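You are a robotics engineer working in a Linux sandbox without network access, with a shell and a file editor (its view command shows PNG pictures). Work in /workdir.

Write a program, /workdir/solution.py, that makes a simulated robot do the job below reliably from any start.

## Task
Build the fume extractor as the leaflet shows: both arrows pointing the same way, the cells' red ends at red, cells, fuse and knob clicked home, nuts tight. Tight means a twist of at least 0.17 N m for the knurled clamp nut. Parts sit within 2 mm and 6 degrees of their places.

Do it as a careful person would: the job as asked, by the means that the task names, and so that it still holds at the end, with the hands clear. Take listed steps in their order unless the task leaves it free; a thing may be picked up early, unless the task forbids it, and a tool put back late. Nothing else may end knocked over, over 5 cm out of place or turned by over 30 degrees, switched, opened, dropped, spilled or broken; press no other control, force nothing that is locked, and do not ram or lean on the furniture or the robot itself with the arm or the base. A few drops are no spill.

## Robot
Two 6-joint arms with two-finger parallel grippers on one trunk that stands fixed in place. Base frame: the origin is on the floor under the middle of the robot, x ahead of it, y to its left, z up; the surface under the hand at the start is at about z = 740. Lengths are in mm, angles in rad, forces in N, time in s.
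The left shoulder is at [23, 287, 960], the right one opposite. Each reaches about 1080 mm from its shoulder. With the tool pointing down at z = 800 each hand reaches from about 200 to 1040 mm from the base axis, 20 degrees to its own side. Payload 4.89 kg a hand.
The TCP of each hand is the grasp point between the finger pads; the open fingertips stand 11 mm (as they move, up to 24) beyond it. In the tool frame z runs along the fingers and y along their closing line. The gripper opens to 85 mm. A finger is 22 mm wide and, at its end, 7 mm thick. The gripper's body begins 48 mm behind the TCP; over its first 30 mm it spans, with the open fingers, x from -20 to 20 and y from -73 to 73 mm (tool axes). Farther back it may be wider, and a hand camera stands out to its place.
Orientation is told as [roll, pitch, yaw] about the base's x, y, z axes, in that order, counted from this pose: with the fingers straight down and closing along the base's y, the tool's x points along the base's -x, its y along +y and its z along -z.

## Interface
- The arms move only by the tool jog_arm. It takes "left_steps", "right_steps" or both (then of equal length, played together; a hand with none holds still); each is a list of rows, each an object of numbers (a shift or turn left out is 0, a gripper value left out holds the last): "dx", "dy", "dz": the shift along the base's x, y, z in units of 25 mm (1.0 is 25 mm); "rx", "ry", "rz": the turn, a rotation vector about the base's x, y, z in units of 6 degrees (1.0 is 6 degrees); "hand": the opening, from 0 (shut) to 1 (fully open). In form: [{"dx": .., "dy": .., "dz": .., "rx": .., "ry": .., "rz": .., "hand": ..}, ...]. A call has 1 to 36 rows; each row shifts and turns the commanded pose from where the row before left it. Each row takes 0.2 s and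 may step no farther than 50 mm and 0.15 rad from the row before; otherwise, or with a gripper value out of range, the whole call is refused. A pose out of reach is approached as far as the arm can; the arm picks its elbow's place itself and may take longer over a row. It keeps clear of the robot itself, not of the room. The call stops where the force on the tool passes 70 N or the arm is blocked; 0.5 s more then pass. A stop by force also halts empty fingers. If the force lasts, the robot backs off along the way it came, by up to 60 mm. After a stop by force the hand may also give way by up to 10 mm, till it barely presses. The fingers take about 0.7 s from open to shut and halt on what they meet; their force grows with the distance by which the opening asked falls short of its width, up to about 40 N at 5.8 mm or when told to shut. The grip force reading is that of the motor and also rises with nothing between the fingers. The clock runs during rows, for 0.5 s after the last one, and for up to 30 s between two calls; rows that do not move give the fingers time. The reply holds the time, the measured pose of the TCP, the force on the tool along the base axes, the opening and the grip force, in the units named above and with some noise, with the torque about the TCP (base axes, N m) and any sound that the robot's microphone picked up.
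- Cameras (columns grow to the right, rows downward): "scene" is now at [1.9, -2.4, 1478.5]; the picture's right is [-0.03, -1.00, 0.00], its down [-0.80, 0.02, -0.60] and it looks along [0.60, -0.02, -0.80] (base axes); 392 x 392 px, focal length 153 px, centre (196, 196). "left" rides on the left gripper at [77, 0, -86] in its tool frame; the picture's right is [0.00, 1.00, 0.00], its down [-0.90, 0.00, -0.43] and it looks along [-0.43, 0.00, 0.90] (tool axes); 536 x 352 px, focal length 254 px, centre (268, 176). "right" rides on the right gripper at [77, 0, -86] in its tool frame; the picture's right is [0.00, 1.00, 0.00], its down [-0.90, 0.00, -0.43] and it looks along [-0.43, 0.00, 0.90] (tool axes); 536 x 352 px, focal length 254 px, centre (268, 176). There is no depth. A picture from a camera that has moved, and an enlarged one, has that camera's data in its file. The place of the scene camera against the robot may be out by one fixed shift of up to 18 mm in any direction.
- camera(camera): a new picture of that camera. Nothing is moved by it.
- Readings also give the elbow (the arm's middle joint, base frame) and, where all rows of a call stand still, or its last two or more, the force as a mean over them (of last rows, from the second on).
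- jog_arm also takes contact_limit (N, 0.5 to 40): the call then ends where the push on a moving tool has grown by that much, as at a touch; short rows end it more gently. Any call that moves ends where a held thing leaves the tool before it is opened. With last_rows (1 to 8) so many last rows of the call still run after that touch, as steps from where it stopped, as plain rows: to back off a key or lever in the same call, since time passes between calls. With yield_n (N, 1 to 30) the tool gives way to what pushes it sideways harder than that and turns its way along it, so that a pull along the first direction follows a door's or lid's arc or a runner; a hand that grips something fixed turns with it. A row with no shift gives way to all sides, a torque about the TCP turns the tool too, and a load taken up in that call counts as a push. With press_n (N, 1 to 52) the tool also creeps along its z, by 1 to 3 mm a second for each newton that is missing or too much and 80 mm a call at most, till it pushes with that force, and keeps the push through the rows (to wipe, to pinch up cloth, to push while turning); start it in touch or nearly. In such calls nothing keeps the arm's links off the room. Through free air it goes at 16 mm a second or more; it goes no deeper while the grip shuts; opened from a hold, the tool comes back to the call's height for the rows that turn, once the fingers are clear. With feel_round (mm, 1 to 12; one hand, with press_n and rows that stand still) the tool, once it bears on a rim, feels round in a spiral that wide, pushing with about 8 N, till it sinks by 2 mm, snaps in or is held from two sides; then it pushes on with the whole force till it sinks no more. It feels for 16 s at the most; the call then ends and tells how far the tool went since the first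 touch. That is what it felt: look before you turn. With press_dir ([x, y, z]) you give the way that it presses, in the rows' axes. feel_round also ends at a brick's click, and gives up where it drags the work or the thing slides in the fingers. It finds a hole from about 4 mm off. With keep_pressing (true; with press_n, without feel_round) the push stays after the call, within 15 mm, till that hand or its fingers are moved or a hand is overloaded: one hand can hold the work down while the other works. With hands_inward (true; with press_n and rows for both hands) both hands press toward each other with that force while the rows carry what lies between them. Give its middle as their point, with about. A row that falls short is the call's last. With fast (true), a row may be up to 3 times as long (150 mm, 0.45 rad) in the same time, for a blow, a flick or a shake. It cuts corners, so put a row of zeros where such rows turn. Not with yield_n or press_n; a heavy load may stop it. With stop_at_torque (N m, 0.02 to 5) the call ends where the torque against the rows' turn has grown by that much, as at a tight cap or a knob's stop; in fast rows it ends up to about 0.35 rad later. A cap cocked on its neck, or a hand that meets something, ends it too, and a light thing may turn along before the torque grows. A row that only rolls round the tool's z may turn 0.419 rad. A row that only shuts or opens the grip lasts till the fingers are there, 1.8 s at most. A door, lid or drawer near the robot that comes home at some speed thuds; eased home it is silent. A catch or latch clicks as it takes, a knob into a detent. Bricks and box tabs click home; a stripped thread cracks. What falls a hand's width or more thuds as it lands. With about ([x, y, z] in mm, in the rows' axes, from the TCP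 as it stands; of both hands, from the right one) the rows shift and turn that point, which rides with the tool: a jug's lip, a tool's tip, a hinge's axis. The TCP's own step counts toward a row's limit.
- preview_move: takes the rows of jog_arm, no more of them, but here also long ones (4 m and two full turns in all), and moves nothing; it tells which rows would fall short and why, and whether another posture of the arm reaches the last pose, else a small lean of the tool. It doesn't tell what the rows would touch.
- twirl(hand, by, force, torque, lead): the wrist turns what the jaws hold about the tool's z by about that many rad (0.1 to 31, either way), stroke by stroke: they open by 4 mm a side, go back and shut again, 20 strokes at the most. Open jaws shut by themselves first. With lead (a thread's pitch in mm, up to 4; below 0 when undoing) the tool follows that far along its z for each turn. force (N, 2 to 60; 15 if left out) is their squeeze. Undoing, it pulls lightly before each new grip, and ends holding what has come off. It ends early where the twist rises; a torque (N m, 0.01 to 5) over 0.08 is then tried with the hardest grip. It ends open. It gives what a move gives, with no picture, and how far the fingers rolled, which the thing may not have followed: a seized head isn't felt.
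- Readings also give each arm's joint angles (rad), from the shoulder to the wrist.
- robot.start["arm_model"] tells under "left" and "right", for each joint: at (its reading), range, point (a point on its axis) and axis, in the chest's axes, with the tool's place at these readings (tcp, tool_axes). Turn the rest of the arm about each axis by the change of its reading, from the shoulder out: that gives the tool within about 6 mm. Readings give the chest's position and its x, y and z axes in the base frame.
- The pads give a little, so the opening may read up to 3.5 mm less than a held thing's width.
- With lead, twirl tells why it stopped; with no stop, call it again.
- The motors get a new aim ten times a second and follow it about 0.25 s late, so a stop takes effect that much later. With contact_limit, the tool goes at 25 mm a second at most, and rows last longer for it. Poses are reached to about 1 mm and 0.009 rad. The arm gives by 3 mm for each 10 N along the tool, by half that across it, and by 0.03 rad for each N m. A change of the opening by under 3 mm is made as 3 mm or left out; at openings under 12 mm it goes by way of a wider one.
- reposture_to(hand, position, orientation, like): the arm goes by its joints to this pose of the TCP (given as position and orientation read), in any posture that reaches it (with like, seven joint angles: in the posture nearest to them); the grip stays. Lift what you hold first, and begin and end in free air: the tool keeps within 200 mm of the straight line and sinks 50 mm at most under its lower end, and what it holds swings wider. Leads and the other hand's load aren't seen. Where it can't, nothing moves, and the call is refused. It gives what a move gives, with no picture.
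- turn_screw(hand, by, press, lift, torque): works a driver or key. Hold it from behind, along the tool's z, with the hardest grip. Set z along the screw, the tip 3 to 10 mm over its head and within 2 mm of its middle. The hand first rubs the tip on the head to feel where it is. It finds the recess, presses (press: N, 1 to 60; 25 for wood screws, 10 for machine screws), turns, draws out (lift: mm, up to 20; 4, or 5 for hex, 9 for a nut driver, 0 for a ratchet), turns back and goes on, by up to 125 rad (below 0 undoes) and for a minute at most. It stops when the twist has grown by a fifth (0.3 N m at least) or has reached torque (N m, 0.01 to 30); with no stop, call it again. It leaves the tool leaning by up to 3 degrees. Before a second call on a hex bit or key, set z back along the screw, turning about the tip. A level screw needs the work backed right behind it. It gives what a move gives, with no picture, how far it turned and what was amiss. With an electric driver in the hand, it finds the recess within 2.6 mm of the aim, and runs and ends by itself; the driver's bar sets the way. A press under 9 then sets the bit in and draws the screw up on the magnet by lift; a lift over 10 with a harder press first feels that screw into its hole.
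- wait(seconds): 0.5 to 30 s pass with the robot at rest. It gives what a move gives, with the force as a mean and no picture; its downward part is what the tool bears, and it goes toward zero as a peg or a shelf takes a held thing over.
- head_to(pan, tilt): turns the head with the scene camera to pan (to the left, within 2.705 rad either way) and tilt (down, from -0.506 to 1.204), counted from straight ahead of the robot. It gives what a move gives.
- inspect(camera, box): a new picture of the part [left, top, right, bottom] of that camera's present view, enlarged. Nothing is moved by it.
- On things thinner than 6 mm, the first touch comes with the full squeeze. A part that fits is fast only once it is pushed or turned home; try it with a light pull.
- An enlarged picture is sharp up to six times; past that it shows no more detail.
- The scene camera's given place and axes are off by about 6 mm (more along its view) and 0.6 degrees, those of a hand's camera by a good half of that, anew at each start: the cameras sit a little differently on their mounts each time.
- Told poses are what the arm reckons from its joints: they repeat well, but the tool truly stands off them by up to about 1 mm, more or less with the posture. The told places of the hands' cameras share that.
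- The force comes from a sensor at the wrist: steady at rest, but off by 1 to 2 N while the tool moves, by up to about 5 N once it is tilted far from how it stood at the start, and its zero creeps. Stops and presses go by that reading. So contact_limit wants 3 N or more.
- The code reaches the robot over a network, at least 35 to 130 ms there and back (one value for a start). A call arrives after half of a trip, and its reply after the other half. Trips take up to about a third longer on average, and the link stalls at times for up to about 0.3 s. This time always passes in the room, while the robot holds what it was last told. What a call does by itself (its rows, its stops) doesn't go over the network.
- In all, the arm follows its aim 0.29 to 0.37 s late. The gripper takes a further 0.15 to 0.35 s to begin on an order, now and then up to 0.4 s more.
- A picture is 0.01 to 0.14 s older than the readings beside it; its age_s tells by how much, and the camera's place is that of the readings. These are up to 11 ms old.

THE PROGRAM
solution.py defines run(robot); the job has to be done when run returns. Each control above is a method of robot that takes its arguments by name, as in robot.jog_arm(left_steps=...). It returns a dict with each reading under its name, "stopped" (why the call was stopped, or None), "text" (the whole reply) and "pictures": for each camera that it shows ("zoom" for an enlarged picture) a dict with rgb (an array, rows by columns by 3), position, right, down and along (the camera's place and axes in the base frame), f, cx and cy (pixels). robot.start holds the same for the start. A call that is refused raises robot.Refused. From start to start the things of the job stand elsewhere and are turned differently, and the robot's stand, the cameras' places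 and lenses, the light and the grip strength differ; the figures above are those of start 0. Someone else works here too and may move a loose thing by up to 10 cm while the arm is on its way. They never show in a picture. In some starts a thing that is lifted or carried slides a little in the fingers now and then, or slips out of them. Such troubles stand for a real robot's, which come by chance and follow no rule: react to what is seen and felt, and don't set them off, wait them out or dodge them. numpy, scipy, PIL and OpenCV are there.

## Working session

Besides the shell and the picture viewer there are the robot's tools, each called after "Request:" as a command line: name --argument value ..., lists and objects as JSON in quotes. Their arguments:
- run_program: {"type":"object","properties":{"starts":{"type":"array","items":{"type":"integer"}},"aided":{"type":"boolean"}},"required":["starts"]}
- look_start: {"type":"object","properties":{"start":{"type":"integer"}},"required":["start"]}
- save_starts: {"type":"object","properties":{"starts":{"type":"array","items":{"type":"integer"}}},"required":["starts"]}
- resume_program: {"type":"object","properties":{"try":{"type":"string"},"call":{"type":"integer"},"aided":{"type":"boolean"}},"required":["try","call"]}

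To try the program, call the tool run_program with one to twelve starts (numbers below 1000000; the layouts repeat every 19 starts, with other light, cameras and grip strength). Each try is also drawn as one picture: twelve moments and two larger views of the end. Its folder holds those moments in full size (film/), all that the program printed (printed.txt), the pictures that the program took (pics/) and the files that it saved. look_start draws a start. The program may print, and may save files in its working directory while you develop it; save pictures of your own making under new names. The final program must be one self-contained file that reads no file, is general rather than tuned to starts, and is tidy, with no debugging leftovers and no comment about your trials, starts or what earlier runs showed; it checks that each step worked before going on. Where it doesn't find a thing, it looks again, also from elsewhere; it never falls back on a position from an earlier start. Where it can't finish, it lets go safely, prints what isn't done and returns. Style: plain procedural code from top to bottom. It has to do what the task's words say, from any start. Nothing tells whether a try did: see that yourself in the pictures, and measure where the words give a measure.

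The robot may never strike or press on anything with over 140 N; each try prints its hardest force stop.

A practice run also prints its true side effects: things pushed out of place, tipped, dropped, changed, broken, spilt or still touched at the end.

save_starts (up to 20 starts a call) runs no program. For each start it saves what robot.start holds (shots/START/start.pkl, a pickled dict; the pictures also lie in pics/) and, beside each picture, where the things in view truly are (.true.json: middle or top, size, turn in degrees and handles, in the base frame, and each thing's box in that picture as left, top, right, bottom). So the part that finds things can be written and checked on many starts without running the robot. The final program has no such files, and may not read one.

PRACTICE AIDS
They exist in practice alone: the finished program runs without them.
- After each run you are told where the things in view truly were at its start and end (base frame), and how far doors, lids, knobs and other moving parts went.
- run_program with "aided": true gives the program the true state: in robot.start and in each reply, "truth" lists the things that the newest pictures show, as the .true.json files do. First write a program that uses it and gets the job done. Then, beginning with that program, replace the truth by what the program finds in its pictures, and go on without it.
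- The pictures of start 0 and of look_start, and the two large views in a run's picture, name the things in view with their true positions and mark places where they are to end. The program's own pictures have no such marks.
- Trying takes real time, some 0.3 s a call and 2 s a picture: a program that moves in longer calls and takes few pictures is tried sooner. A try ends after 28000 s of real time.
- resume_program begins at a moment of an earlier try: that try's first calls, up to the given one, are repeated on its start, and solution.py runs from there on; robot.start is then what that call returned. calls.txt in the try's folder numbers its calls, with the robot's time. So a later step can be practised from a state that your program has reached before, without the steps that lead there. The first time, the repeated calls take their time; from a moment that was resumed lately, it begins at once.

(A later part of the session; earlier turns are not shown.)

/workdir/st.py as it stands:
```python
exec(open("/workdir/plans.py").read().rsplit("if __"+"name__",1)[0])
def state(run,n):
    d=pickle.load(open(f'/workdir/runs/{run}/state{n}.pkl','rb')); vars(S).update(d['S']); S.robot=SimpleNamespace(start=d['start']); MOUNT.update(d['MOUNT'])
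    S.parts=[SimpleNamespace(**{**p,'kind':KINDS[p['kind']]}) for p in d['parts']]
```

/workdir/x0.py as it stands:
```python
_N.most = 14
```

```bash
cd /workdir; cat src/g_plan.py
```

```text
# ---------------------------------------------------------------- choosing how to take a part and set it down

BACK = 14.0  # how far the fingers go in and out along their length
PUSH = hold(np.zeros(3), X, -Z, 0)[0]


def levelled(kind, T):
    """The pose of a lying round part, rolled so that its x axis is level."""
    if kind.round_about is None or kind is NUT or abs(T[2, :3] @ kind.round_about) > 0.7:
        return T
    return min((T @ turn(kind.round_about, degrees) for degrees in range(180)), key=lambda rolled: abs(rolled[2, 0]))


def variants(kind, T):
    return [T @ same for same in kind.alike]


def best_reach(room, hand, poses, way, shorts):
    """The easiest of the part's poses to have the hand at, with the fingers shut on it and open beside it.
    shorts: how far above that pose the hand may stay."""
    options, best = [], SimpleNamespace(cost=np.inf)
    for P in poses:
        T = P @ way.G
        arm = posture(hand, T) if T[2, 2] < -np.cos(np.radians(63)) else None
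        if arm is not None and arm.good and posture(hand, shift(z=70) @ T).good:
            camera_low = max(0.0, -T[2, 0])
            cost = angle(T[:3, 2], -Z) / 8 + 6 * camera_low + arm.angles[3] ** 2 / 2 + max(0.0, arm.span - 700) / 25
            options.append((cost, P, T))
    for cost, P, T in sorted(options, key=lambda option: option[0]):
        if cost + 2 >= best.cost:
            break
        for short, gap in itertools.product(shorts, (6, 4, 2.5)):
            at, wide = shift(z=short) @ T, max(12, round(way.width + 2 * gap)) if way.width else 0
            total = cost + 2 * short + 6 - gap
            if total + 2 >= best.cost:
                continue
            fingers = np.r_[gripper(round(way.width)).fingers, gripper(wide).fingers]
            if clearance(room, carry(at, fingers)) < 0.2:
                continue
            beside = min(clearance(room, carry(shift(z=3) @ at, fingers)),
                         clearance(room, carry(at @ shift(z=-BACK), gripper(wide).fingers)))
            body = min(arm_clearance(room, hand, pose, wide) for pose in (at, at @ shift(z=-BACK)))
            total += 7 / np.clip(beside, 0.1, 3.5) + max(0.0, 6 - body)
            if beside > 0.5 and body >= 2 and total < best.cost:
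                best = SimpleNamespace(cost=total, P=P, short=short, wide=wide)
    return best


def spare_holds(kind, T):
    """All manner of holds on a part as it lies at T, good only for moving it to a better place."""
    holds, up, points = [], T[2, :3], kind.crust - kind.middle
    for closing in (X, Y, Z):
        across, ahead = points @ closing, unit(np.cross(closing, up))
        if abs(closing @ up) > 0.6 or np.ptp(across) > 70:
            continue
        high, half = np.cross(ahead, closing), np.abs(points @ ahead).max()
        faces = [kind.crust[side * across > (side * across).max() - 0.3] for side in (-1, 1)]
        ground, height = kind.middle + (points @ high).min() * high, np.ptp(points @ high)
        rises = (1.3,) if height < 8 else (1.3, height / 3, height - 8)
        for degrees, side, along, rise in itertools.product((0, 30, 55), (-1, 1), np.linspace(6 - half, half + 16, 7), rises):
            for way in leaning(ground + rise * high + side * along * ahead, closing, high, side * ahead, degrees,
                               np.ptp(across), degrees / 6, height < 8):
                tip = way.G @ shift(z=fingertip(way.width))
                pressed = [p[(np.abs(p[:, 0]) < PAD_HALF - 1) & (p[:, 2] < -0.5) & (p[:, 2] > -35)]
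                           for p in (carry(inv(tip), face) for face in faces)]
                if all(len(p) > 1 and np.ptp(p, axis=0).max() > 3.5 for p in pressed):
                    lever = np.vstack(pressed).mean(0) - carry(inv(tip), kind.middle)
                    way.cost, way.give = way.cost + np.hypot(lever[0], lever[2]), 0
                    holds.append(way)
    return sorted(holds, key=lambda way: way.cost)


def best_plan(part, poses, goals, shorts, holds):
    """The best hand and hold for bringing the part from one of its like poses to one of the goals, or None."""
    room, best, least = obstacles(part), None, np.inf
    for way, hand in itertools.product(holds, SIDE):
        cost = way.cost + 2 * (S.working != hand) + 6 * sum(way is failed for failed in part.failed)
        if cost + 7 < least:
            take = best_reach(room, hand, poses, way, range(way.give + 1))
            cost += take.cost
            if cost + 4 < least:
                cost += best_reach(room, hand, goals, way, shorts).cost
                if cost < least:
                    best, least = SimpleNamespace(cost=cost, hand=hand, way=way, take=take), cost
    return best


def free_place(part):
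    """A roomy place on the table in front of the board, in easy reach of both arms."""
    space = cv2.distanceTransform((obstacles(part)[0] < table_height() + 1).astype(np.uint8), cv2.DIST_L2, 3)
    places = carry(S.board, [(x, y, -BOARD) for x in (-230, -260, -290) for y in range(-200, 201, 25)])
    return max(places, key=lambda place: min(space[map_cell(place)], 75) - 0.1 * np.linalg.norm(place[:2] - (480, 0)))


def resting_poses(part, up):
    """Poses in which a part can be set down with this axis up. On its side, its top is to point away from the robot."""
    kind = part.kind
    if kind.thick and up is Z:
        return [T for berth in free_berths(kind) for T in variants(kind, berth)]
    rest = upright(up) @ frame(-kind.middle)
    place = frame(free_place(part) - Z * carry(rest, kind.model.hull)[:, 2].min())
    yaws = (0,) if up is kind.round_about else range(120, 241, 30) if up is X else range(0, 360, 30)
    return [T for yaw in yaws for T in variants(kind, place @ turn(Z, yaw) @ rest)]


# ---------------------------------------------------------------- taking, holding and letting go

def grips(hand, width):
    return max(1.2, width - 4.5) < reading(hand, "opening") < width + 2.5


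def close_in(hand, grasp, way, wide):
    """Brings the open fingers round the part; for a flat part, till they are just clear of the ground."""
    move(hand, grasp @ shift(z=-BACK), stride=10)
    if not way.low:
        return not move(hand, grasp, stride=3, rest=2, contact_limit=6) or np.linalg.norm((tool(hand) - grasp)[:3, 3]) < 2
    growth = fingertip(way.width) - fingertip(wide)
    touch = grasp @ shift(z=growth)
    if move(hand, shift(z=2) @ touch, stride=3, rest=2, contact_limit=8):
        return False
    move(hand, shift(z=-5) @ touch, stride=0.5, contact_limit=3)
    move(hand, shift(z=0.6) @ tool(hand) @ shift(z=-growth), rest=1)
    return True


def caught():
    """Whether a light pull shows that the held part is fast in the housing, which would come along if it were lifted."""
    hand = S.held.hand
    start = tool(hand)
    if np.abs(carry(inv(S.housing) @ held_pose(), S.held.kind.middle)[:2]).max() > 80:
        return False
    move(hand, shift(z=5) @ start, stride=2, rest=3)
    fast = felt(hand)[2] < -2.2
    if fast:
        move(hand, start, stride=2)
    return fast


def take(part, plan):
    """Picks the part up. Where it has been moved meanwhile, or is missed, the hand comes away empty."""
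    hand, way, kind, lifted = plan.hand, plan.way, part.kind, shift(z=plan.take.short)
    if not approach(hand, lifted @ plan.take.P @ way.G @ shift(z=-BACK - 6), plan.take.wide):
        return False
    view = picture(hand, carry(part.T, kind.model.hull), 8)
    level = frame(kind.middle, plan.take.P[:3, :3].T)
    found = settle(kind, plan.take.P, [view], things(part), (1, 1, 0.3, 0.3, 0.3, 1), pivot=level)
    if found.worth < 0.4 * part.worth and (found.support < 0.45 or found.count < 60):
        return False
    if close_in(hand, lifted @ found.T @ way.G, way, plan.take.wide):
        set_grip(hand, 0)
    if not grips(hand, way.width):
        let_go(plan.take.wide)
        return False
    G = inv(found.T) @ tool(hand)
    if way.width == kind.thick:  # a plate squeezed by its faces lies flat on the pads
        G = axes(G[:3, 3], way.G[:3, 1], G[:3, 2] * (1, 0, 1))
    S.held = SimpleNamespace(kind=kind, hand=hand, width=way.width, G=G @ shift(y=inv(G)[1] @ [*kind.middle, 1]))
    lose(part, found.T)
    return not caught() and not move(hand, shift(z=22) @ tool(hand), stride=6) and grips(hand, way.width)


def check_hold():
    """Measures in new pictures how the part sits in the fingers. Tells whether it is still there."""
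    held, kind, hand = S.held, S.held.kind, S.held.hand
    if not grips(hand, held.width):
        return False
    hull, others = carry(held_pose(), kind.model.hull), things()
    views = [picture(hand, hull, 9)] + side_views(hull)
    pads = tool(hand) @ shift(z=fingertip(held.width) - 5)
    slid = [about(pads[:3, 3], turn(pads[:3, 1], degrees), held_pose()) for degrees in range(-24, 25, 4)]
    rough = best_match(match(kind.model, kind.paint, T, views, 1.2, (8, 0, 8), others, pads[:3, :3]) for T in slid)
    skew = 0.01 if held.width == kind.thick else 0.6
    kept, moved = (settle(kind, T, views, others, play * np.array([1, 0.4, 1, skew, 2.5, skew]), pivot=inv(T) @ pads)
                   for T, play in ((held_pose(), 0.4), (rough, 1.5)))
    found = moved if moved.worth > kept.worth + 0.02 else kept
    if found.worth > 0.2:
        held.G = inv(found.T) @ tool(hand)
    return found.worth > 0.2


def let_go(wide):
    S.held = None
    set_grip(S.working, wide)
    move(S.working, tool(S.working) @ shift(z=-BACK), stride=7)


def put_down(part):
    """Sets down whatever is in the fingers, the right way up if the hand can manage that."""
    held, hand, kind = S.held, S.held.hand, part.kind
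    set_grip(hand, 0)
    room, wide = obstacles(), min(FULL_OPENING, opening(hand) + 12)
    if reading(hand, "opening") > 1.2 and not caught():
        for up in kind.ups:
            reach = best_reach(room, hand, resting_poses(part, up), held, range(0, 12, 2))
            if reach.cost < np.inf and travel(hand, shift(z=40) @ reach.P @ held.G):
                wide = max(reach.wide, opening(hand) + 5)
                break
        else:
            travel(hand, frame(free_place(part) + 80 * Z - held_pose()[:3, 3]) @ tool(hand))
        points, in_the_rack = carry(held_pose(), kind.crust), up is Z and kind.thick
        gap = 40 if in_the_rack else (points[:, 2] - room[0][map_cell(points)]).min()
        if gap < 7 or not move(hand, shift(z=6 - gap) @ tool(hand), stride=5, rest=2, contact_limit=8):
            move(hand, shift(z=-14) @ tool(hand), stride=1, contact_limit=3)
        if in_the_rack and carry(inv(S.board) @ held_pose(), kind.crust)[:, 2].min() > 6 and grips(hand, held.width):
            feel_round(hand, 3)
    points = carry(held_pose(), kind.crust)
    fall = 0 if grips(hand, held.width) else (points[:, 2] - room[0][map_cell(points)]).min()
    part.T = part.last = shift(z=-fall) @ held_pose()
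    let_go(wide)


def best_shove(part, hand):
    """The way to slide the part to where it has the most room, or None: pushed from the side, or, a plate, drawn by its top."""
    room, crowded, fingers = obstacles(part), obstacles(), gripper(0).fingers
    flat = part.kind.thick and abs(part.T[2, 1]) > 0.8
    points, floor = carry(shift(z=3 if flat else 1.5) @ part.T, part.kind.crust), cv2.erode(room[0], np.ones((3, 3)))
    foot = np.r_[points.mean(0)[:2], points[:, 2].min()]
    spaces = [cv2.distanceTransform((room[0] < level).astype(np.uint8), cv2.DIST_L2, 3) for level in (foot[2], foot[2] + 40)]
    ways = [(False, 0), (False, -6), (False, 6)] + ([(True, 0)] if flat else [])
    options = []
    for heading, spin, (drawn, aside) in itertools.product(spins(Z, 24), spins(Z, 4), ways):
        way = heading[:3, 0]
        back = ((points - foot) @ way).min()
        spots = [shift(z=up) for up in range(2, 50, 3)] if drawn else [shift(back - gap, aside) for gap in (8, 10, 13)]
        starts = (frame(foot) @ heading @ spot @ spin @ PUSH.G for spot in spots)
        start = next((T for T in starts if clearance(crowded, carry(T, fingers)) > 1.2), None)
        for length in range(0, 0 if start is None else 30 if drawn else 60, 5):
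            T, moved = frame(length * way) @ start, points + length * way
            blocked = (moved[:, 2] < floor[map_cell(moved)]).any()
            falls = floor[map_cell(moved.mean(0))] < floor[map_cell(foot)] - 2 and not drawn
            if blocked or falls or clearance(room, carry(T, fingers)) < 1 or arm_clearance(room, hand, T, 0) < 2:
                break
            gain = sum(min(space[map_cell(moved)].min(), most) for space, most in zip(spaces, (25, 45)))
            cost = length / 20 + abs(aside) / 3 + abs(posture(hand, T).angles[3]) + 3 * drawn
            options += [SimpleNamespace(worth=gain - cost, start=start, way=length * way, drawn=drawn)] * (length >= 10)
    return max(options, key=lambda option: option.worth, default=None)


def shove(part):
    """Slides a part that the fingers cannot get round into the open. Tells whether it found a way."""
    hand = hand_for(part.T[:3, 3])
    plan = best_shove(part, hand)
    if plan is not None and approach(hand, plan.start, 0):
        if plan.drawn:
            move(hand, shift(z=-12) @ plan.start, stride=1, contact_limit=3)
            move(hand, frame(plan.way) @ tool(hand), stride=2, press_n=4, press_dir=[0, 0, -1])
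        else:
            move(hand, frame(plan.way) @ plan.start, stride=2, contact_limit=5)
        part.T = frame((tool(hand) - plan.start)[:3, 3] * (1, 1, 0)) @ part.T
        move(hand, frame(BACK * Z - 3 * unit(plan.way) * (not plan.drawn)) @ tool(hand), stride=7)
    return plan is not None


def moving_plan(part):
    """A plan for setting the part down in the open, as near to the right way up as can be, or None."""
    kind, T = part.kind, levelled(part.kind, part.T)
    for spare, up in itertools.product((False, True), kind.ups):
        poses, holds = ([T], spare_holds(kind, T)) if spare else (variants(kind, T), kind.holds)
        plan = best_plan(part, poses, resting_poses(part, up), range(3), holds)
        if plan is not None:
            return plan
    return None


def in_the_way(part):
    """A loose neighbour without which the part could be moved, or None."""
    for other in loose_parts():
        T = other.T
        if other is not part and T is not None and cdist(carry(T, other.kind.crust), carry(part.T, part.kind.crust)).min() < 40:
            other.T = None
            plan = moving_plan(part)
            other.T = T
            if plan is not None:
                return other
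    return None


def rearrange(part):
    """Turns over or moves a part that cannot be built in as it lies, or else its neighbour. Tells whether it found a way."""
    moved, plan = part, moving_plan(part)
    if plan is None:
        moved = in_the_way(part)
        plan = moving_plan(moved) if moved is not None and study(moved, FAIR) else None
    if plan is None:
        return shove(part)
    if not take(moved, plan):
        moved.failed.append(plan.way)
    if S.held is not None:
        put_down(moved)
    return True
```

```bash
cd /workdir; cat src/h_jobs.py; ls; ls devtail; cat devtail/x0.py; cat ed.py; cat build.py
```

```text
# ---------------------------------------------------------------- building a part in

def step(name, kind, seat, entry, rest=0.0, shorts=(0,), force=0):
    """seat: the part's place in the housing's axes. entry: how high above it the part first meets its guides.
    rest: how high it sits before it is fastened. shorts: how far above the seat it may be let go. force: what clicks it home."""
    return SimpleNamespace(name=name, kind=kind, seat=seat, entry=entry, rest=rest, shorts=shorts, force=force,
                           fast=False, pushes=0)


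def slot_step(name, kind, slot):
    return step(name, kind, shift(DUCT_X, SLOTS[slot][0], 34), 61, shorts=range(0, 30 if kind.thick else 7))


STEPS = [slot_step("fan", FAN, 1), slot_step("dust filter", DUST, 4), slot_step("pleated filter", PLEATED, 3),
         slot_step("carbon filter", CARBON, 2), slot_step("outlet guard", GUARD, 0), slot_step("inlet guard", GUARD, 5),
         step("inner cell", CELL, shift(*HOLDERS[0], 17) @ shift(y=0.7), 15, 7, range(0, 7, 2), 16),
         step("outer cell", CELL, shift(*HOLDERS[1], 17) @ shift(y=0.7), 15, 7, range(0, 7, 2), 16),
         step("fuse", FUSE, shift(*SOCKET, 25.6), 6.5, 1.2, range(3), 26),
         step("knob", KNOB, shift(*SHAFT, 25.2), 10.1, 1, range(3), 16),
         step("cover", COVER, shift(DUCT_X, 0, 65.3), 8.5),
         step("near nut", NUT, shift(*STUDS[0], 69.3), 5, 3.8), step("far nut", NUT, shift(*STUDS[1], 69.3), 5, 3.8)]
TIGHT = 0.24


def height_over(seat):
    middle = S.held.kind.middle
    return carry(inv(S.housing) @ held_pose(), middle)[2] - carry(seat, middle)[2]


def line_up(seat, height):
    """Brings the held part to a height above its seat, and corrects by sight till it stands right over it or touches."""
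    hand, hull = S.held.hand, S.held.kind.model.hull
    for _ in range(4):
        goal = S.housing @ shift(z=height) @ seat @ S.held.G
        if move(hand, shift(z=4) @ goal, stride=10) or move(hand, goal, stride=4, rest=3):
            return False
        if not check_housing() or not check_hold():
            return False
        error = carry(inv(S.housing) @ held_pose(), hull) - carry(shift(z=height) @ seat, hull)
        if (np.abs(error) < (0.4, 0.4, 1.2)).all() or np.linalg.norm(felt(hand)) > 3:
            break
    return True


def sink(seat, entry, lowest):
    """Lowers the held part into its guides till it meets something or has come down to the lowest height."""
    hand = S.held.hand
    for height, stride, limit in ((entry - 6, 1, 4), (lowest + 5, 4, 8), (lowest, 1, 4)):
        way_down = height_over(seat) - max(height, lowest)
        if way_down > 0.5 and move(hand, shift(z=-way_down) @ tool(hand), stride=stride, contact_limit=limit):
            break
    return height_over(seat)


def coaxial(G):
    """Whether a nut held this way turns about its own axis with the wrist."""
    return angle(G[:3, 2], -Z) < 4 and np.linalg.norm((G @ [0, 0, fingertip(23) - 5, 1])[:2]) < 1.2


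def put_in(part, job):
    """Carries the held part to its seat, fastens it if the hold allows, and lets go. Tells whether it got in."""
    held, hand = S.held, S.held.hand
    shorts = [*job.shorts, job.shorts[-1] + 1]
    put = best_reach(obstacles(), hand, variants(job.kind, S.housing @ job.seat), held, shorts)
    if put.cost == np.inf or not travel(hand, shift(z=job.entry + 16) @ put.P @ held.G, rest=2):
        return False
    if not check_housing() or not check_hold() or (job.kind is NUT and not coaxial(held.G)):
        return False
    near = [P for P in variants(job.kind, S.housing @ job.seat) if np.linalg.norm(difference(inv(P) @ held_pose())[3:]) < 0.6]
    put = best_reach(obstacles(), hand, near, held, shorts)
    if put.cost == np.inf:
        return False
    seat, lowest, clicks = inv(S.housing) @ put.P, put.short or -2, S.clicks
    enough = max(job.rest, put.short) + 2.5
    for attempt in range(3):
        if not line_up(seat, job.entry + 3):
            return False
        height = sink(seat, job.entry, lowest)
        if height > enough and attempt and job.kind is not NUT and grips(hand, held.width):
            feel_round(hand, 2)
            height = sink(seat, job.entry, lowest)
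        if not grips(hand, held.width):
            return False
        if height < enough or caught():
            break
        move(hand, shift(z=job.entry + 7 - height_over(seat)) @ tool(hand), stride=6)
    else:
        return False
    if job.kind is NUT:
        job.fast = screw_down(hand)
    elif S.clicks > clicks:
        job.fast = True
    elif job.force and put.short == 0 and angle(tool(hand)[:3, 2], -Z) < 32:
        job.fast = press(hand, (job.force, 26))
    part.T, job.pushes = S.housing @ seat, 0
    let_go(put.wide if job.kind is not NUT else opening(hand))
    return True


def bring(part, job):
    """Takes the part and builds it in, or else leaves it lying better. Tells whether there was any way to take it."""
    holds = [way for way in job.kind.holds if job.kind is not NUT or coaxial(way.G)]
    poses = variants(job.kind, levelled(job.kind, part.T))
    plan = best_plan(part, poses, variants(job.kind, S.housing @ job.seat), job.shorts, holds)
    if plan is None:
        return rearrange(part)
    job.fast = False
    if not (take(part, plan) and put_in(part, job)):
        part.failed.append(plan.way)
        if S.held is not None:
            put_down(part)
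    return True


def screw_down(hand):
    """Twirls the nut under the fingers. Tells whether it got tight."""
    for _ in range(4):
        stopped = call("twirl", hand=hand, by=24, torque=TIGHT, lead=0.8)["stopped"]
        if stopped:
            return "rose to the torque" in stopped
    return False


def fasten(part, job):
    """Comes back to a part that sits in its guides: screws a nut down, and pushes any other home with the shut fingers."""
    hand, room = S.working, obstacles(part)
    if job.kind is NUT:
        way, poses = NUT.holds[0], variants(NUT, S.housing @ shift(z=misfit(part, job)[1]) @ job.seat)
    else:
        top = np.r_[carry(part.T, job.kind.middle)[:2], carry(part.T, job.kind.model.hull)[:, 2].max()]
        way, poses = PUSH, [frame(top, S.housing[:3, :3]) @ spin for spin in spins(Z, 8)]
    reach = best_reach(room, hand, poses, way, range(2))
    if reach.cost == np.inf or not approach(hand, reach.P @ way.G @ shift(z=-BACK if job.kind is NUT else -6), reach.wide):
        return
    if job.kind is NUT:
        job.fast = close_in(hand, reach.P @ way.G, way, reach.wide) and screw_down(hand)
    else:
        move(hand, tool(hand) @ shift(z=12), stride=1, contact_limit=4)
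        press(hand, (job.force, 26, 36) if job.force else (8,))
        job.fast = True
    move(hand, tool(hand) @ shift(z=-BACK), stride=7)


def misfit(part, job):
    """How far the part is off its seat: sideways, upward, and in degrees."""
    kind, T = job.kind, inv(S.housing) @ part.T
    offset = carry(T, kind.middle) - carry(job.seat, kind.middle)
    if kind.round_about is not None:
        tilt = angle(T[:3, :3] @ kind.round_about, job.seat[:3, :3] @ kind.round_about)
    else:
        tilt = np.degrees(min(np.linalg.norm(difference(inv(job.seat) @ V)[3:]) for V in variants(kind, T)))
    return np.hypot(offset[0], offset[1]), offset[2], tilt


def build_in(job):
    """Goes on from whatever it sees till a part sits fast in the seat. Tells whether it does."""
    searches = 0
    for _ in range(24):
        parts = [part for part in loose_parts() if part.kind is job.kind]
        if any(part.T is None for part in parts) and searches < 6:
            searches += 1
            survey(job.kind)
        parts = [part for part in parts if part.T is not None]
        if not parts and searches == 6:
            return False
        part = min(parts, key=lambda part: misfit(part, job)[0] + 15 * len(part.failed), default=None)
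        if part is None or not study(part, 0.55 if searches < 3 else 0.4):
            continue
        if misfit(part, job)[0] < 10:
            check_housing()
        sideways, up, tilt = misfit(part, job)
        if sideways < 5 and up < 1.5 + 0.4 * job.pushes and tilt < 5 + job.pushes and (job.fast or not job.rest):
            part.built = True
            return True
        if sideways < 5 and tilt < 15 and up < max(job.rest + 2.5, job.entry - 6) and job.pushes < 3:
            job.pushes += 1
            fasten(part, job)
        elif not bring(part, job) or (part.T is not None and misfit(part, job)[0] > 5 and len(part.failed) % 4 == 3):
            lose(part, part.T)
    return False


def run(robot):
    wake(robot)
    if not get_ready():
        print("Not done: nothing is built, for the housing was not found.")
        return
    S.parts = [SimpleNamespace(kind=job.kind, T=None, last=None, worth=0.0, built=False, failed=[]) for job in STEPS]
    left = list(STEPS)
    while left and build_in(left[0]):
        left.pop(0)
    park(S.working)
    print("Not done: " + ", ".join(job.name for job in left) + "." if left else "The fume extractor is built.")
__pycache__
ba0.py
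bench.py
build.py
cal0L.npy
cal9.pkl
cal_all.py
calall.pkl
calall2.py
calall3.py
calall4.py
calall5.py
calrep.py
colours.py
dev.py
devtail.py
dv.py
dv2.py
ed.py
fmap.py
fs.py
h0.pkl
hfit.py
hs.py
hv.py
hv2.py
hv3.py
lg.sh
lib0.py
lib1.py
lib2.py
maprm.py
mfit.py
mfit2.py
mfit3.py
mfit4.py
mon.txt
mont.py
off.py
pfit.py
pics
plans.py
runs
scatter.py
shots
solution.py
src
src_old1
src_old2
src_old3
src_old4
src_old5
src_old6
src_old7
st.py
start0
studystat.py
t1.py
t10.py
t11.py
t2.py
t3.py
t4.py
t5.py
t6.py
t7.py
t8.py
t9.py
takestat.py
unused.py
x0.py
x1.py
x2.py
x3.py
x4.py
x5.py
x6.py
x7.py
x8.py
xlib.py
xr.py
yawstat.py
def sub(f,a,b):
    f='/workdir/src/'+f; s=open(f).read(); assert s.count(a)==1,(f,a,s.count(a)); open(f,'w').write(s.replace(a,b))
def between(f,a,b,new):
    f='/workdir/src/'+f; s=open(f).read(); i=s.index(a); j=s.index(b,i) if b else len(s); open(f,'w').write(s[:i]+new+s[j:])
"""build.py [experiment.py] : joins src into solution.py, with the development tail and an experiment if one is named"""
import sys, glob
s=''.join(open(f).read() for f in sorted(glob.glob('/workdir/src/*.py')))
if len(sys.argv)>1:
    s+=open('/workdir/devtail.py').read()
    for f in sys.argv[1:]: s+='\n'+open(f).read()
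open('/workdir/solution.py','w').write(s); compile(s,'solution.py','exec'); print(s.count('\n'),'lines')ls: cannot access 'devtail': No such file or directory
cat: devtail/x0.py: No such file or directory
```

```bash
cd /workdir; cat devtail.py; cat x0.py; cat xlib.py | head -80; cat lg.sh; ls runs; ls runs/029* | head -40; cat takestat.py studystat.py
```

```text
# ======== development tail (not part of the final program)
import json as _json, os as _os, time as _time, pickle as _pickle, glob as _glob
from PIL import Image as _Image
np.set_printoptions(suppress=True, precision=2, linewidth=220)
_log = open('log.txt', 'w'); _N = SimpleNamespace(calls=0, pics=0, t0=_time.time())
def log(*a):
    print(f"[{S.now['time']:6.1f} c{_N.calls}]", *a, file=_log, flush=True)
def say(*a):
    log(*a); print(*a)
def d6(T): return difference(T) * [1, 1, 1, 57.3, 57.3, 57.3]
def brief(h, o):
    extra = [l for l in o['text'].split('\n') if l and not l.startswith(('left_', 'right_', 'time', 'chest', 'head', 'truth'))]
    p = carry(inv(S.housing), tool(h)[:3, 3]) if getattr(S, 'housing', None) is not None else 0
    extra = [l.split('; the commanded')[0] for l in extra if 'joints allow' not in l]
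    return f"{h[0]} p={np.round(p,1)} o={np.degrees(o[h+'_orientation']).round(1)} F={o[h+'_contact_force']} M={o[h+'_ft_torque']} w={o[h+'_opening']} g={o[h+'_grip_force']} {' | '.join(extra)}"
_call = call
def call(name, **a):
    o = _call(name, **a); _N.calls += 1
    if 'left_position' in o:
        h = a.get('hand') or ('left' if 'left_steps' in a else 'right' if 'right_steps' in a else S.working or 'left')
        opts = {k: (np.round(v, 2).tolist() if k == 'press_dir' else v) for k, v in a.items() if not k.endswith('steps') and k != 'hand'}
        log('  ', name, len(a.get(h + '_steps', [])), opts or '', brief(h, o))
    if name=='twirl': log('TWIRL',{k:v for k,v in o.items() if not k.startswith(('left_','right_','chest','head','pictures','text','truth'))})
    return o
def overlay(view, items, others=(), s=1.5):
    im = cv2.resize(np.ascontiguousarray(view.rgb).astype(np.uint8), None, fx=s, fy=s, interpolation=cv2.INTER_CUBIC)
    for k, (m, T) in enumerate(items):
        for u in project(view, carry(T, m.points[edges_in_view(m, T, view, others)])):
            cv2.circle(im, (int((u[0] * s - 0.5) * 16), int((u[1] * s - 0.5) * 16)), 12, [(0, 255, 0), (0, 255, 255), (255, 0, 255)][k % 3], -1, cv2.LINE_AA, 4)
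    return im
def show(tag, views, items, others=()):
    _N.pics += 1
    name = f"o{_N.pics:03d}_{tag.replace(' ', '_')}.jpg"
    if views: _Image.fromarray(np.hstack([overlay(v, items, others) for v in views[:3]])).save(name, quality=88)
    return name

def layout(): return int(_os.getcwd().split('start')[-1].split('_')[0])
KINDS={'fan':FAN,'dust':DUST,'pleated':PLEATED,'carbon':CARBON,'guard':GUARD,'cell':CELL,'fuse':FUSE,'knob':KNOB,'cover':COVER,'nut':NUT}
_settle=settle
def settle(kind,T,views,others,*a,**k):
    r=_settle(kind,T,views,others,*a,**k)
    if not getattr(_N,'quiet',0): log('settle',kind.name,f'w {r.worth:.2f} sup {r.support:.2f} col {r.colour:.2f} n {r.count} moved',d6(inv(T)@r.T),show(kind.name,views,[(kind.model,r.T)],others))
    return r
_rec=recognise
def recognise(kind,poses,views,others,*a,**k):
    _N.quiet=1; t=_time.time(); rs=_rec(kind,poses,views,others,*a,**k); _N.quiet=0; r=best_of(rs)
    if len(views)==1: return rs
    log('recognise',kind.name,len(views),f'w {r.worth:.2f} sup {r.support:.2f} col {r.colour:.2f} n {r.count} at',carry(inv(S.board)@r.T,kind.middle),'up',r.T[2,:3],f'{_time.time()-t:.1f}s',show('r_'+kind.name,views,[(kind.model,r.T)],others)); return rs
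_rest=resting
def resting(kind,T,view,room):
    _N.quiet=1; r=_rest(kind,T,view,room); _N.quiet=0; r.kind=kind; r.view=view; return r
_best=best_of
def best_of(f):
    r=_best(f)
    if hasattr(r,'kind'): log('seek',r.kind.name,f'w {r.worth:.2f} sup {r.support:.2f} col {r.colour:.2f} n {r.count} at',carry(inv(S.board)@r.T,r.kind.middle),'up',r.T[2,:3],show('s_'+r.kind.name,[r.view],[(r.kind.model,r.T)],things()) if r.worth>0.3 else '')
    return r
_hs=housing_in
def housing_in(v,*a):
    r=_hs(v,*a); log('housing',v.camera,round(r.support,2),d6(inv(S.housing)@r.T)); return r
_bp=best_plan
def best_plan(part,*a,**k):
    t=_time.time(); p=_bp(part,*a,**k)
    log('plan',part.kind.name,f'{_time.time()-t:.1f}s',p and f'cost {p.cost:.1f} {p.hand} hold {([w is p.way for w in part.kind.holds]+[True]).index(True)}/{len(part.kind.holds)} take {p.take.cost:.1f} short {p.take.short} wide {p.take.wide}'); return p
_ch=check_hold
def check_hold():
    G=S.held.G; r=_ch(); log('hold',r,'change in tool',d6(inv(S.held.G)@G)); return r
_mf=misfit
def _trace(name,arg=lambda *a:'',loud=lambda r:False):
    f=globals()[name]
    def g(*a,**k):
        log('>>',name,arg(*a)); r=f(*a,**k); log('<<',name,r)
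        if loud(r): _N.notes.append(f"{name}({arg(*a)})")
        if name=='survey' and sum(n.startswith('survey') for n in _N.notes)>getattr(_N,'most',6): raise SystemError('too many surveys')
        return r
    globals()[name]=g
_N.notes=[]; _pn=lambda p,*a:p.kind.name; _bad=lambda r:r is False; _any=lambda r:True
_trace('survey',lambda k:k.name,_any); _trace('study',_pn,_bad); _trace('take',_pn,_bad); _trace('put_in',_pn,_bad); _trace('put_down',_pn,_any); _trace('rearrange',_pn,_any)
_trace('caught',loud=lambda r:bool(r)); _trace('shove',_pn,_any); _trace('fasten',_pn,_any); _trace('line_up'); _trace('sink'); _trace('press'); _trace('screw_down')
_bi=build_in
def build_in(job):
    log('=======',job.name); before=[id(p) for p in S.parts if p.built]; r=_bi(job)
    new=[p for p in S.parts if p.built and id(p) not in before]
    log('======= done',job.name,r,new and np.round(_mf(new[0],job),2))
    _pickle.dump(dict(S={k:v for k,v in vars(S).items() if k not in('robot','parts')},parts=[{**vars(p),'kind':[n for n,k in KINDS.items() if k is p.kind][0],'failed':[]} for p in S.parts],MOUNT=MOUNT,PLACE=PLACE,start={k:v for k,v in S.robot.start.items()},calls=_N.calls),open(f'state{[j is job for j in STEPS].index(True)+1}.pkl','wb'))
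    return r
_run=run
def run(robot):
    try: _run(robot)
    finally: print('t',round(S.now['time']),'real',round(_time.time()-_N.t0),'notes',' '.join(_N.notes))
_N.most = 14
KINDS={'fan':FAN,'dust':DUST,'pleated':PLEATED,'carbon':CARBON,'guard':GUARD,'cell':CELL,'fuse':FUSE,'knob':KNOB,'cover':COVER,'nut':NUT}
_settle=settle
def settle(kind,T,views,others,*a,**k):
    r=_settle(kind,T,views,others,*a,**k)
    if not getattr(_N,'quiet',0): log('settle',kind.name,f'sup {r.support:.2f} col {r.colour:.2f} n {r.count} moved',d6(inv(T)@r.T),show(kind.name,views,[(kind.model,r.T)],others))
    return r
_rec=recognise
def recognise(kind,poses,views,others,*a,**k):
    _N.quiet=1; r=_rec(kind,poses,views,others,*a,**k); _N.quiet=0
    log('recognise',kind.name,f'sup {r.support:.2f} col {r.colour:.2f} n {r.count} at',carry(inv(S.board)@r.T,kind.middle),'up',r.T[2,:3],show('r_'+kind.name,views,[(kind.model,r.T)],others)); return r
_hs=housing_seen
def housing_seen(h,*a):
    r=_hs(h,*a); log('housing',round(r.support,2),d6(inv(S.housing)@r.T)); return r
_bp=best_plan
def best_plan(part,goals,*a,**k):
    t=_time.time(); p=_bp(part,goals,*a,**k)
    log('plan',part.kind.name,f'{_time.time()-t:.1f}s',p and (round(p.cost,1),p.hand,[w is p.way for w in part.kind.holds].index(True),round(p.take.cost,1),p.take.short,p.take.wide)); return p
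def truth_parts(views):
    for t in truth():
        ks=[k for n,k in KINDS.items() if n in t['name']]
        if not ks: continue
        P=np.array([*t['centre'][:2],S.board[2,3]-3])
        vs=sorted(views,key=lambda v:-len(unhidden(v,P+8*Z+ring(8,0,sides=6),np.arange(6),things()))*100+np.linalg.norm(v.told[:3,3]-P)/10)
        r=recognise(ks[0],lying_at(ks[0],P),vs[:4],things(),2)
        S.parts.append(SimpleNamespace(kind=ks[0],T=r.T,worth=r.worth))
def study(part):
    P=carry(part.T,part.kind.middle); hand=S.working or nearer_hand(P)
    if abs(P[1])>150: hand=nearer_hand(P)
    vs=look_at(P,part.kind.size,hand,part)
    r=recognise(part.kind,lying_at(part.kind,np.array([*P[:2],S.board[2,3]-3]))+[part.T],vs,things(part),3)
    part.T,part.worth=r.T,r.worth
SEATS=dict(fan=shift(DUCT_X,SLOTS[1][0],34),dust=shift(DUCT_X,SLOTS[4][0],34),pleated=shift(DUCT_X,SLOTS[3][0],34),carbon=shift(DUCT_X,SLOTS[2][0],34),
  guard0=shift(DUCT_X,SLOTS[0][0],34),guard1=shift(DUCT_X,SLOTS[5][0],34),cell0=shift(*HOLDERS[0],15),cell1=shift(*HOLDERS[1],15),
  fuse=shift(*SOCKET,25.5),knob=shift(*SHAFT,24.5),cover=shift(DUCT_X,0,65),nut0=shift(*STUDS[0],69),nut1=shift(*STUDS[1],69))
def setup(robot):
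    wake(robot); views=get_ready()
    travel('left',aimed(carry(S.board,(-150,-150,0)),380,0,-10),rest=2); views.append(picture('left'))
    travel('left',aimed(carry(S.board,(-150,-150,0)),380,-60,-10),rest=2); views.append(picture('left'))
    travel('left',aimed(carry(S.board,(0,200,0)),380,0,-10),rest=2); views.append(picture('left'))
    truth_parts(views)
def fetch(name,entry,shorts=(0,)):
    kind=KINDS[name.rstrip('01')]; seat=SEATS[name]
    part=[p for p in S.parts if p.kind is kind and not hasattr(p,'done')][0]; part.done=1
    log('=====',name); study(part)
    plan=best_plan(part,variants(kind,S.housing@seat),shorts,[w for w in kind.holds if w.cost<10 or kind is FUSE])
    if plan is None: say(name,'no plan'); return None
    if not take(part,plan): say(name,'take failed'); return None
    put=best_reach(obstacles(),plan.hand,variants(kind,S.housing@seat),S.held,[*shorts,shorts[-1]+1,shorts[-1]+2])
    log('put',put.cost,getattr(put,'short',0),getattr(put,'wide',0))
    seat=inv(S.housing)@put.P
    travel(plan.hand,shift(z=entry+8)@put.P@S.held.G,rest=2)
    line_up(seat,entry+2.5)
    return part,plan.hand,seat,put
def lower(hand,seat,to,stride,limit):
    st=move(hand,shift(z=to-height_over(seat))@tool(hand),stride=stride,contact_limit=limit); say('  lower',to,'stopped',st,'h',round(height_over(seat),2)); return st
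def press(hand,force,rows=6,**k):
    return call('jog_arm',**{hand+'_steps':[STILL]*rows},press_n=force,press_dir=[0,0,-1],**k)
def review(part,hand,seat):
    P=carry(S.housing@seat,part.kind.middle); vs=look_at(P,part.kind.size,hand,part)
    S.housing=housing_seen(hand,1.0).T
    r=recognise(part.kind,[S.housing@seat],vs,things(part),2); part.T=r.T
    say('  review',part.kind.name,round(r.support,2),d6(inv(seat)@inv(S.housing)@r.T))
#!/bin/bash
# lg.sh run from to  [all]
if [ -z "$4" ]; then F='jog_arm|housing|seek|settle'; else F='housing (left|right)|seek'; fi
awk "/$2/{p=1} p{print} p&&/$3/{exit}" runs/$1/log.txt | grep -v -E "$F" | sed -e 's/stopped in row/STOP row/; s/: the force on the tool changed by as much as was asked//; s/ M=\[[^]]*\]//; s/ (left hand)//; s/ (right hand)//; s/contact_limit/cl/; s/, .press_dir.: \[0, 0, -1\]//' | cut -c1-${W:-190}
002_start1
003_start0
004_start0
005_start0
006_start0
007_start0
008_start0
009_start0
009_start1
009_start10
009_start6
010_start2
010_start3
010_start4
010_start5
011_start0
011_start1
011_start6
011_start7
012_start0
012_start1
012_start6
012_start7
013_start19
013_start20
013_start22
013_start23
013_start24
013_start25
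013_start30
013_start32
013_start33
013_start37
014_start0
014_start11
014_start14
014_start3
014_start5
014_start6
015_start0
015_start11
015_start14
015_start3
015_start4
015_start5
016_start0
017_start38
017_start40
017_start42
017_start44
017_start49
017_start52
018_start39
018_start41
018_start43
018_start45
018_start46
018_start47
019_start45
020_start41
021_start45
022_start48
022_start50
022_start51
022_start53
022_start54
022_start55
023_start50
024_start56
024_start60
024_start64
024_start65
024_start69
024_start72
025_start65
026_start60
027_start60
028_start60
029_start77
029_start78
029_start80
029_start82
029_start84
029_start85
029_start86
029_start87
030_start84
031_start84
runs/029_start77:
calls.txt
film
film.png
log.txt
o001_s_cell.jpg
o002_s_cell.jpg
o003_s_cover.jpg
o004_s_knob.jpg
o005_s_nut.jpg
o006_s_nut.jpg
o007_s_nut.jpg
o008_s_carbon_filter.jpg
o009_s_knob.jpg
o010_s_fuse.jpg
o011_s_wire_guard.jpg
o012_s_dust_filter.jpg
o013_s_fan.jpg
o014_s_pleated_filter.jpg
o015_s_wire_guard.jpg
o016_fan.jpg
o017_r_fan.jpg
o018_r_fan.jpg
o019_fan.jpg
o020_fan.jpg
o021_fan.jpg
o022_fan.jpg
o023_fan.jpg
o024_fan.jpg
o025_fan.jpg
o026_fan.jpg
o027_fan.jpg
o028_fan.jpg
o029_fan.jpg
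o030_fan.jpg
o031_r_fan.jpg
o032_r_fan.jpg
o033_dust_filter.jpg
o034_r_dust_filter.jpg
o035_r_dust_filter.jpg
import re,glob
for f in sorted(glob.glob('runs/0[12]*/log.txt')):
    L=open(f).read().split('\n')
    for i,l in enumerate(L):
        if '<< take False' in l and 'settle' in L[i-1]:
            nxt=[x for x in L[i:i+40] if 'settle' in x][:1]
            print(f[5:16],L[i-1][14:95],'| next',nxt and re.sub(r'.*settle [a-z ]+ w','w',nxt[0])[:60])
import re,glob,collections,numpy as np
D=collections.defaultdict(list)
for f in sorted(glob.glob('runs/02[49]*/log.txt')+glob.glob('runs/017*/log.txt')):
    best=None
    for l in open(f):
        if '>> study' in l: best=None
        m=re.search(r'(?:recognise|settle) ([a-z ]+?) (?:2 )?w ([\d.]+) sup ([\d.]+) col ([\d.]+)',l)
        if m and (best is None or float(m.group(2))>best[1]): best=(m.group(1),*map(float,m.groups()[1:]))
        if '<< study True' in l: D[best[0]].append((best[1:],f[5:16]))
for k,v in D.items(): v.sort(); print(k,len(v),'median',np.median([x[0][0] for x in v]),v[:4])
```

```bash
cd /workdir; ls shots | tr '\n' ' '; cat colours.py | head -50; cat dev.py | head -60; df -h /workdir | tail -1
```

```text
0 1 10 11 12 13 14 15 16 17 18 2 3 4 5 6 7 8 9 """offline: colours of the built parts in the last two enlarged pictures of each step"""
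exec(open('/workdir/st.py').read())
from PIL import Image
def gather():
    out=[]
    for f in sorted(glob.glob('/workdir/runs/02[2-9]_start*/state1.pkl')+glob.glob('/workdir/runs/01[78]_start*/state1.pkl')):
        run=f.split('/')[-2]; calls=[l.split() for l in open(f'/workdir/runs/{run}/calls.txt') if l[0].isdigit()]
        zooms=sorted(glob.glob(f'/workdir/runs/{run}/pics/*_zoom.json'),key=lambda s:int(s.split('/')[-1].split('_')[0]))
        insp=[int(c[0]) for c in calls if c[3]=='inspect']
        if len(insp)!=len(zooms): print(run,'mismatch',len(insp),len(zooms))
        built=set()
        for n in range(1,14):
            if not os.path.exists(f'/workdir/runs/{run}/state{n}.pkl'): break
            state(run,n); c=pickle.load(open(f'/workdir/runs/{run}/state{n}.pkl','rb'))['calls']
            new=[i for i,p in enumerate(S.parts) if p.built and i not in built]; built|=set(new)
            k=[i for i,x in enumerate(insp) if x<=c][-3:-1]
            if new and max(k)<len(zooms): out.append((run,n,new[0],[zooms[i] for i in k]))
    return out
def views_of(files):
    vs=[]
    for j in files:
        d=json.load(open(j)); d['rgb']=np.array(Image.open(j[:-4]+'png'))[...,:3]; v=view_of(S.working,d); v.blinds=[]; vs.append(v)
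    return vs
if __name__=='__main__':
    res={}
    for run,n,i,files in gather():
        state(run,n); p=S.parts[i]; vs=views_of(files); o=things(p)
        for g,paint in enumerate(p.kind.paint):
            if p.kind is FAN and g>4: continue
            c=colour_match([paint],p.kind.model,p.T,vs,np.zeros((1,3)),o)[0]
            res.setdefault((p.kind.name,g,paint[0]),[]).append((round(float(c),2),run[-2:]))
    for k,v in res.items():
        a=sorted(v)
        if a[-1][0]>0: print(k,'median',a[len(a)//2][0],'worst',a[:6])
import numpy as np, json, cv2
from PIL import Image
from scipy.spatial.transform import Rotation as Rot
def load(p):
    p=p[:-4] if p.endswith('.png') else p
    d=json.load(open(p+'.json')); d['rgb']=np.array(Image.open(p+'.png').convert('RGB'))
    for k in ('position','right','down','along'): d[k]=np.array(d[k],float)
    return d
def camRT(pic,cal=np.zeros(6)):
    R=np.stack([pic['right'],pic['down'],pic['along']],1)
    u,_,vt=np.linalg.svd(R); R=u@vt
    return R@Rot.from_rotvec(cal[3:6]).as_matrix(), pic['position']+R@cal[:3]
def proj(pic,P,cal=np.zeros(6)):
    R,t=camRT(pic,cal); q=(np.asarray(P,float)-t)@R
    return np.stack([pic['cx']+pic['f']*q[...,0]/q[...,2],pic['cy']+pic['f']*q[...,1]/q[...,2]],-1)
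def back(pic,uv,z,cal=np.zeros(6)):
    R,t=camRT(pic,cal); d=R@np.array([(uv[0]-pic['cx'])/pic['f'],(uv[1]-pic['cy'])/pic['f'],1])
    return t+d*(z-t[2])/d[2]
def ortho(pic,cal,O,ex,ey,xr,yr,s=6,grid=10):
    """plane through O spanned by ex (to the right) and ey (down), s px per mm, with a labelled grid"""
    xs=np.arange(xr[0],xr[1],1/s); ys=np.arange(yr[0],yr[1],1/s)
    X,Y=np.meshgrid(xs,ys); P=np.array(O)+X[...,None]*np.array(ex,float)+Y[...,None]*np.array(ey,float)
    uv=(proj(pic,P,cal)-0.5).astype(np.float32)
    im=cv2.remap(pic['rgb'],uv[...,0],uv[...,1],cv2.INTER_CUBIC).copy()
    ov=im.copy()
    for x in range(int(np.ceil(xr[0]/grid))*grid,int(xr[1]),grid):
        c=int(round((x-xr[0])*s)); cv2.line(ov,(c,0),(c,im.shape[0]),(0,255,255),1); cv2.putText(im,str(x),(c+1,12),0,0.4,(0,0,255),1);cv2.putText(ov,str(x),(c+1,12),0,0.4,(0,0,255),1)
    for y in range(int(np.ceil(yr[0]/grid))*grid,int(yr[1]),grid):
        c=int(round((y-yr[0])*s)); cv2.line(ov,(0,c),(im.shape[1],c),(0,255,255),1); cv2.putText(im,str(y),(1,c-1),0,0.4,(0,0,255),1);cv2.putText(ov,str(y),(1,c-1),0,0.4,(0,0,255),1)
    return cv2.addWeighted(im,0.65,ov,0.35,0)
/dev/vda        252G   12G   70G  15% /
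```

Request:
save_starts --starts '[200,201,202,203,204,205,206,207,208,209,210,211,212,213,214,215,216,217,218,219]'

```text
shots/200: start.pkl, pics/000_scene.true.json, pics/000_right.true.json, pics/000_left.true.json
shots/201: start.pkl, pics/000_scene.true.json, pics/000_right.true.json, pics/000_left.true.json
shots/202: start.pkl, pics/000_scene.true.json, pics/000_right.true.json, pics/000_left.true.json
shots/203: start.pkl, pics/000_scene.true.json, pics/000_right.true.json, pics/000_left.true.json
shots/204: start.pkl, pics/000_scene.true.json, pics/000_right.true.json, pics/000_left.true.json
shots/205: start.pkl, pics/000_scene.true.json, pics/000_right.true.json, pics/000_left.true.json
shots/206: start.pkl, pics/000_scene.true.json, pics/000_right.true.json, pics/000_left.true.json
shots/207: start.pkl, pics/000_scene.true.json, pics/000_right.true.json, pics/000_left.true.json
shots/208: start.pkl, pics/000_scene.true.json, pics/000_right.true.json, pics/000_left.true.json
shots/209: start.pkl, pics/000_scene.true.json, pics/000_right.true.json, pics/000_left.true.json
shots/210: start.pkl, pics/000_scene.true.json, pics/000_right.true.json, pics/000_left.true.json
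shots/211: start.pkl, pics/000_scene.true.json, pics/000_right.true.json, pics/000_left.true.json
shots/212: start.pkl, pics/000_scene.true.json, pics/000_right.true.json, pics/000_left.true.json
shots/213: start.pkl, pics/000_scene.true.json, pics/000_right.true.json, pics/000_left.true.json
shots/214: start.pkl, pics/000_scene.true.json, pics/000_right.true.json, pics/000_left.true.json
shots/215: start.pkl, pics/000_scene.true.json, pics/000_right.true.json, pics/000_left.true.json
shots/216: start.pkl, pics/000_scene.true.json, pics/000_right.true.json, pics/000_left.true.json
shots/217: start.pkl, pics/000_scene.true.json, pics/000_right.true.json, pics/000_left.true.json
shots/218: start.pkl, pics/000_scene.true.json, pics/000_right.true.json, pics/000_left.true.json
shots/219: start.pkl, pics/000_scene.true.json, pics/000_right.true.json, pics/000_left.true.json
```

Request:
save_starts --starts '[220,221,222,223,224,225,226,227,228,229,230,231,232,233,234,235,236,237,238,239]'

```text
shots/220: start.pkl, pics/000_scene.true.json, pics/000_right.true.json, pics/000_left.true.json
shots/221: start.pkl, pics/000_scene.true.json, pics/000_right.true.json, pics/000_left.true.json
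shots/222: start.pkl, pics/000_scene.true.json, pics/000_right.true.json, pics/000_left.true.json
shots/223: start.pkl, pics/000_scene.true.json, pics/000_right.true.json, pics/000_left.true.json
shots/224: start.pkl, pics/000_scene.true.json, pics/000_right.true.json, pics/000_left.true.json
shots/225: start.pkl, pics/000_scene.true.json, pics/000_right.true.json, pics/000_left.true.json
shots/226: start.pkl, pics/000_scene.true.json, pics/000_right.true.json, pics/000_left.true.json
shots/227: start.pkl, pics/000_scene.true.json, pics/000_right.true.json, pics/000_left.true.json
shots/228: start.pkl, pics/000_scene.true.json, pics/000_right.true.json, pics/000_left.true.json
shots/229: start.pkl, pics/000_scene.true.json, pics/000_right.true.json, pics/000_left.true.json
shots/230: start.pkl, pics/000_scene.true.json, pics/000_right.true.json, pics/000_left.true.json
shots/231: start.pkl, pics/000_scene.true.json, pics/000_right.true.json, pics/000_left.true.json
shots/232: start.pkl, pics/000_scene.true.json, pics/000_right.true.json, pics/000_left.true.json
shots/233: start.pkl, pics/000_scene.true.json, pics/000_right.true.json, pics/000_left.true.json
shots/234: start.pkl, pics/000_scene.true.json, pics/000_right.true.json, pics/000_left.true.json
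shots/235: start.pkl, pics/000_scene.true.json, pics/000_right.true.json, pics/000_left.true.json
shots/236: start.pkl, pics/000_scene.true.json, pics/000_right.true.json, pics/000_left.true.json
shots/237: start.pkl, pics/000_scene.true.json, pics/000_right.true.json, pics/000_left.true.json
shots/238: start.pkl, pics/000_scene.true.json, pics/000_right.true.json, pics/000_left.true.json
shots/239: start.pkl, pics/000_scene.true.json, pics/000_right.true.json, pics/000_left.true.json
```

Request:
save_starts --starts '[240,241,242,243,244,245,246,247,248,249,250,251,252,253,254,255,256,257,258,84]'

```text
shots/240: start.pkl, pics/000_scene.true.json, pics/000_right.true.json, pics/000_left.true.json
shots/241: start.pkl, pics/000_scene.true.json, pics/000_right.true.json, pics/000_left.true.json
shots/242: start.pkl, pics/000_scene.true.json, pics/000_right.true.json, pics/000_left.true.json
shots/243: start.pkl, pics/000_scene.true.json, pics/000_right.true.json, pics/000_left.true.json
shots/244: start.pkl, pics/000_scene.true.json, pics/000_right.true.json, pics/000_left.true.json
shots/245: start.pkl, pics/000_scene.true.json, pics/000_right.true.json, pics/000_left.true.json
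shots/246: start.pkl, pics/000_scene.true.json, pics/000_right.true.json, pics/000_left.true.json
shots/247: start.pkl, pics/000_scene.true.json, pics/000_right.true.json, pics/000_left.true.json
shots/248: start.pkl, pics/000_scene.true.json, pics/000_right.true.json, pics/000_left.true.json
shots/249: start.pkl, pics/000_scene.true.json, pics/000_right.true.json, pics/000_left.true.json
shots/250: start.pkl, pics/000_scene.true.json, pics/000_right.true.json, pics/000_left.true.json
shots/251: start.pkl, pics/000_scene.true.json, pics/000_right.true.json, pics/000_left.true.json
shots/252: start.pkl, pics/000_scene.true.json, pics/000_right.true.json, pics/000_left.true.json
shots/253: start.pkl, pics/000_scene.true.json, pics/000_right.true.json, pics/000_left.true.json
shots/254: start.pkl, pics/000_scene.true.json, pics/000_right.true.json, pics/000_left.true.json
shots/255: start.pkl, pics/000_scene.true.json, pics/000_right.true.json, pics/000_left.true.json
shots/256: start.pkl, pics/000_scene.true.json, pics/000_right.true.json, pics/000_left.true.json
shots/257: start.pkl, pics/000_scene.true.json, pics/000_right.true.json, pics/000_left.true.json
shots/258: start.pkl, pics/000_scene.true.json, pics/000_right.true.json, pics/000_left.true.json
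shots/84: start.pkl, pics/000_scene.true.json, pics/000_right.true.json, pics/000_left.true.json
```

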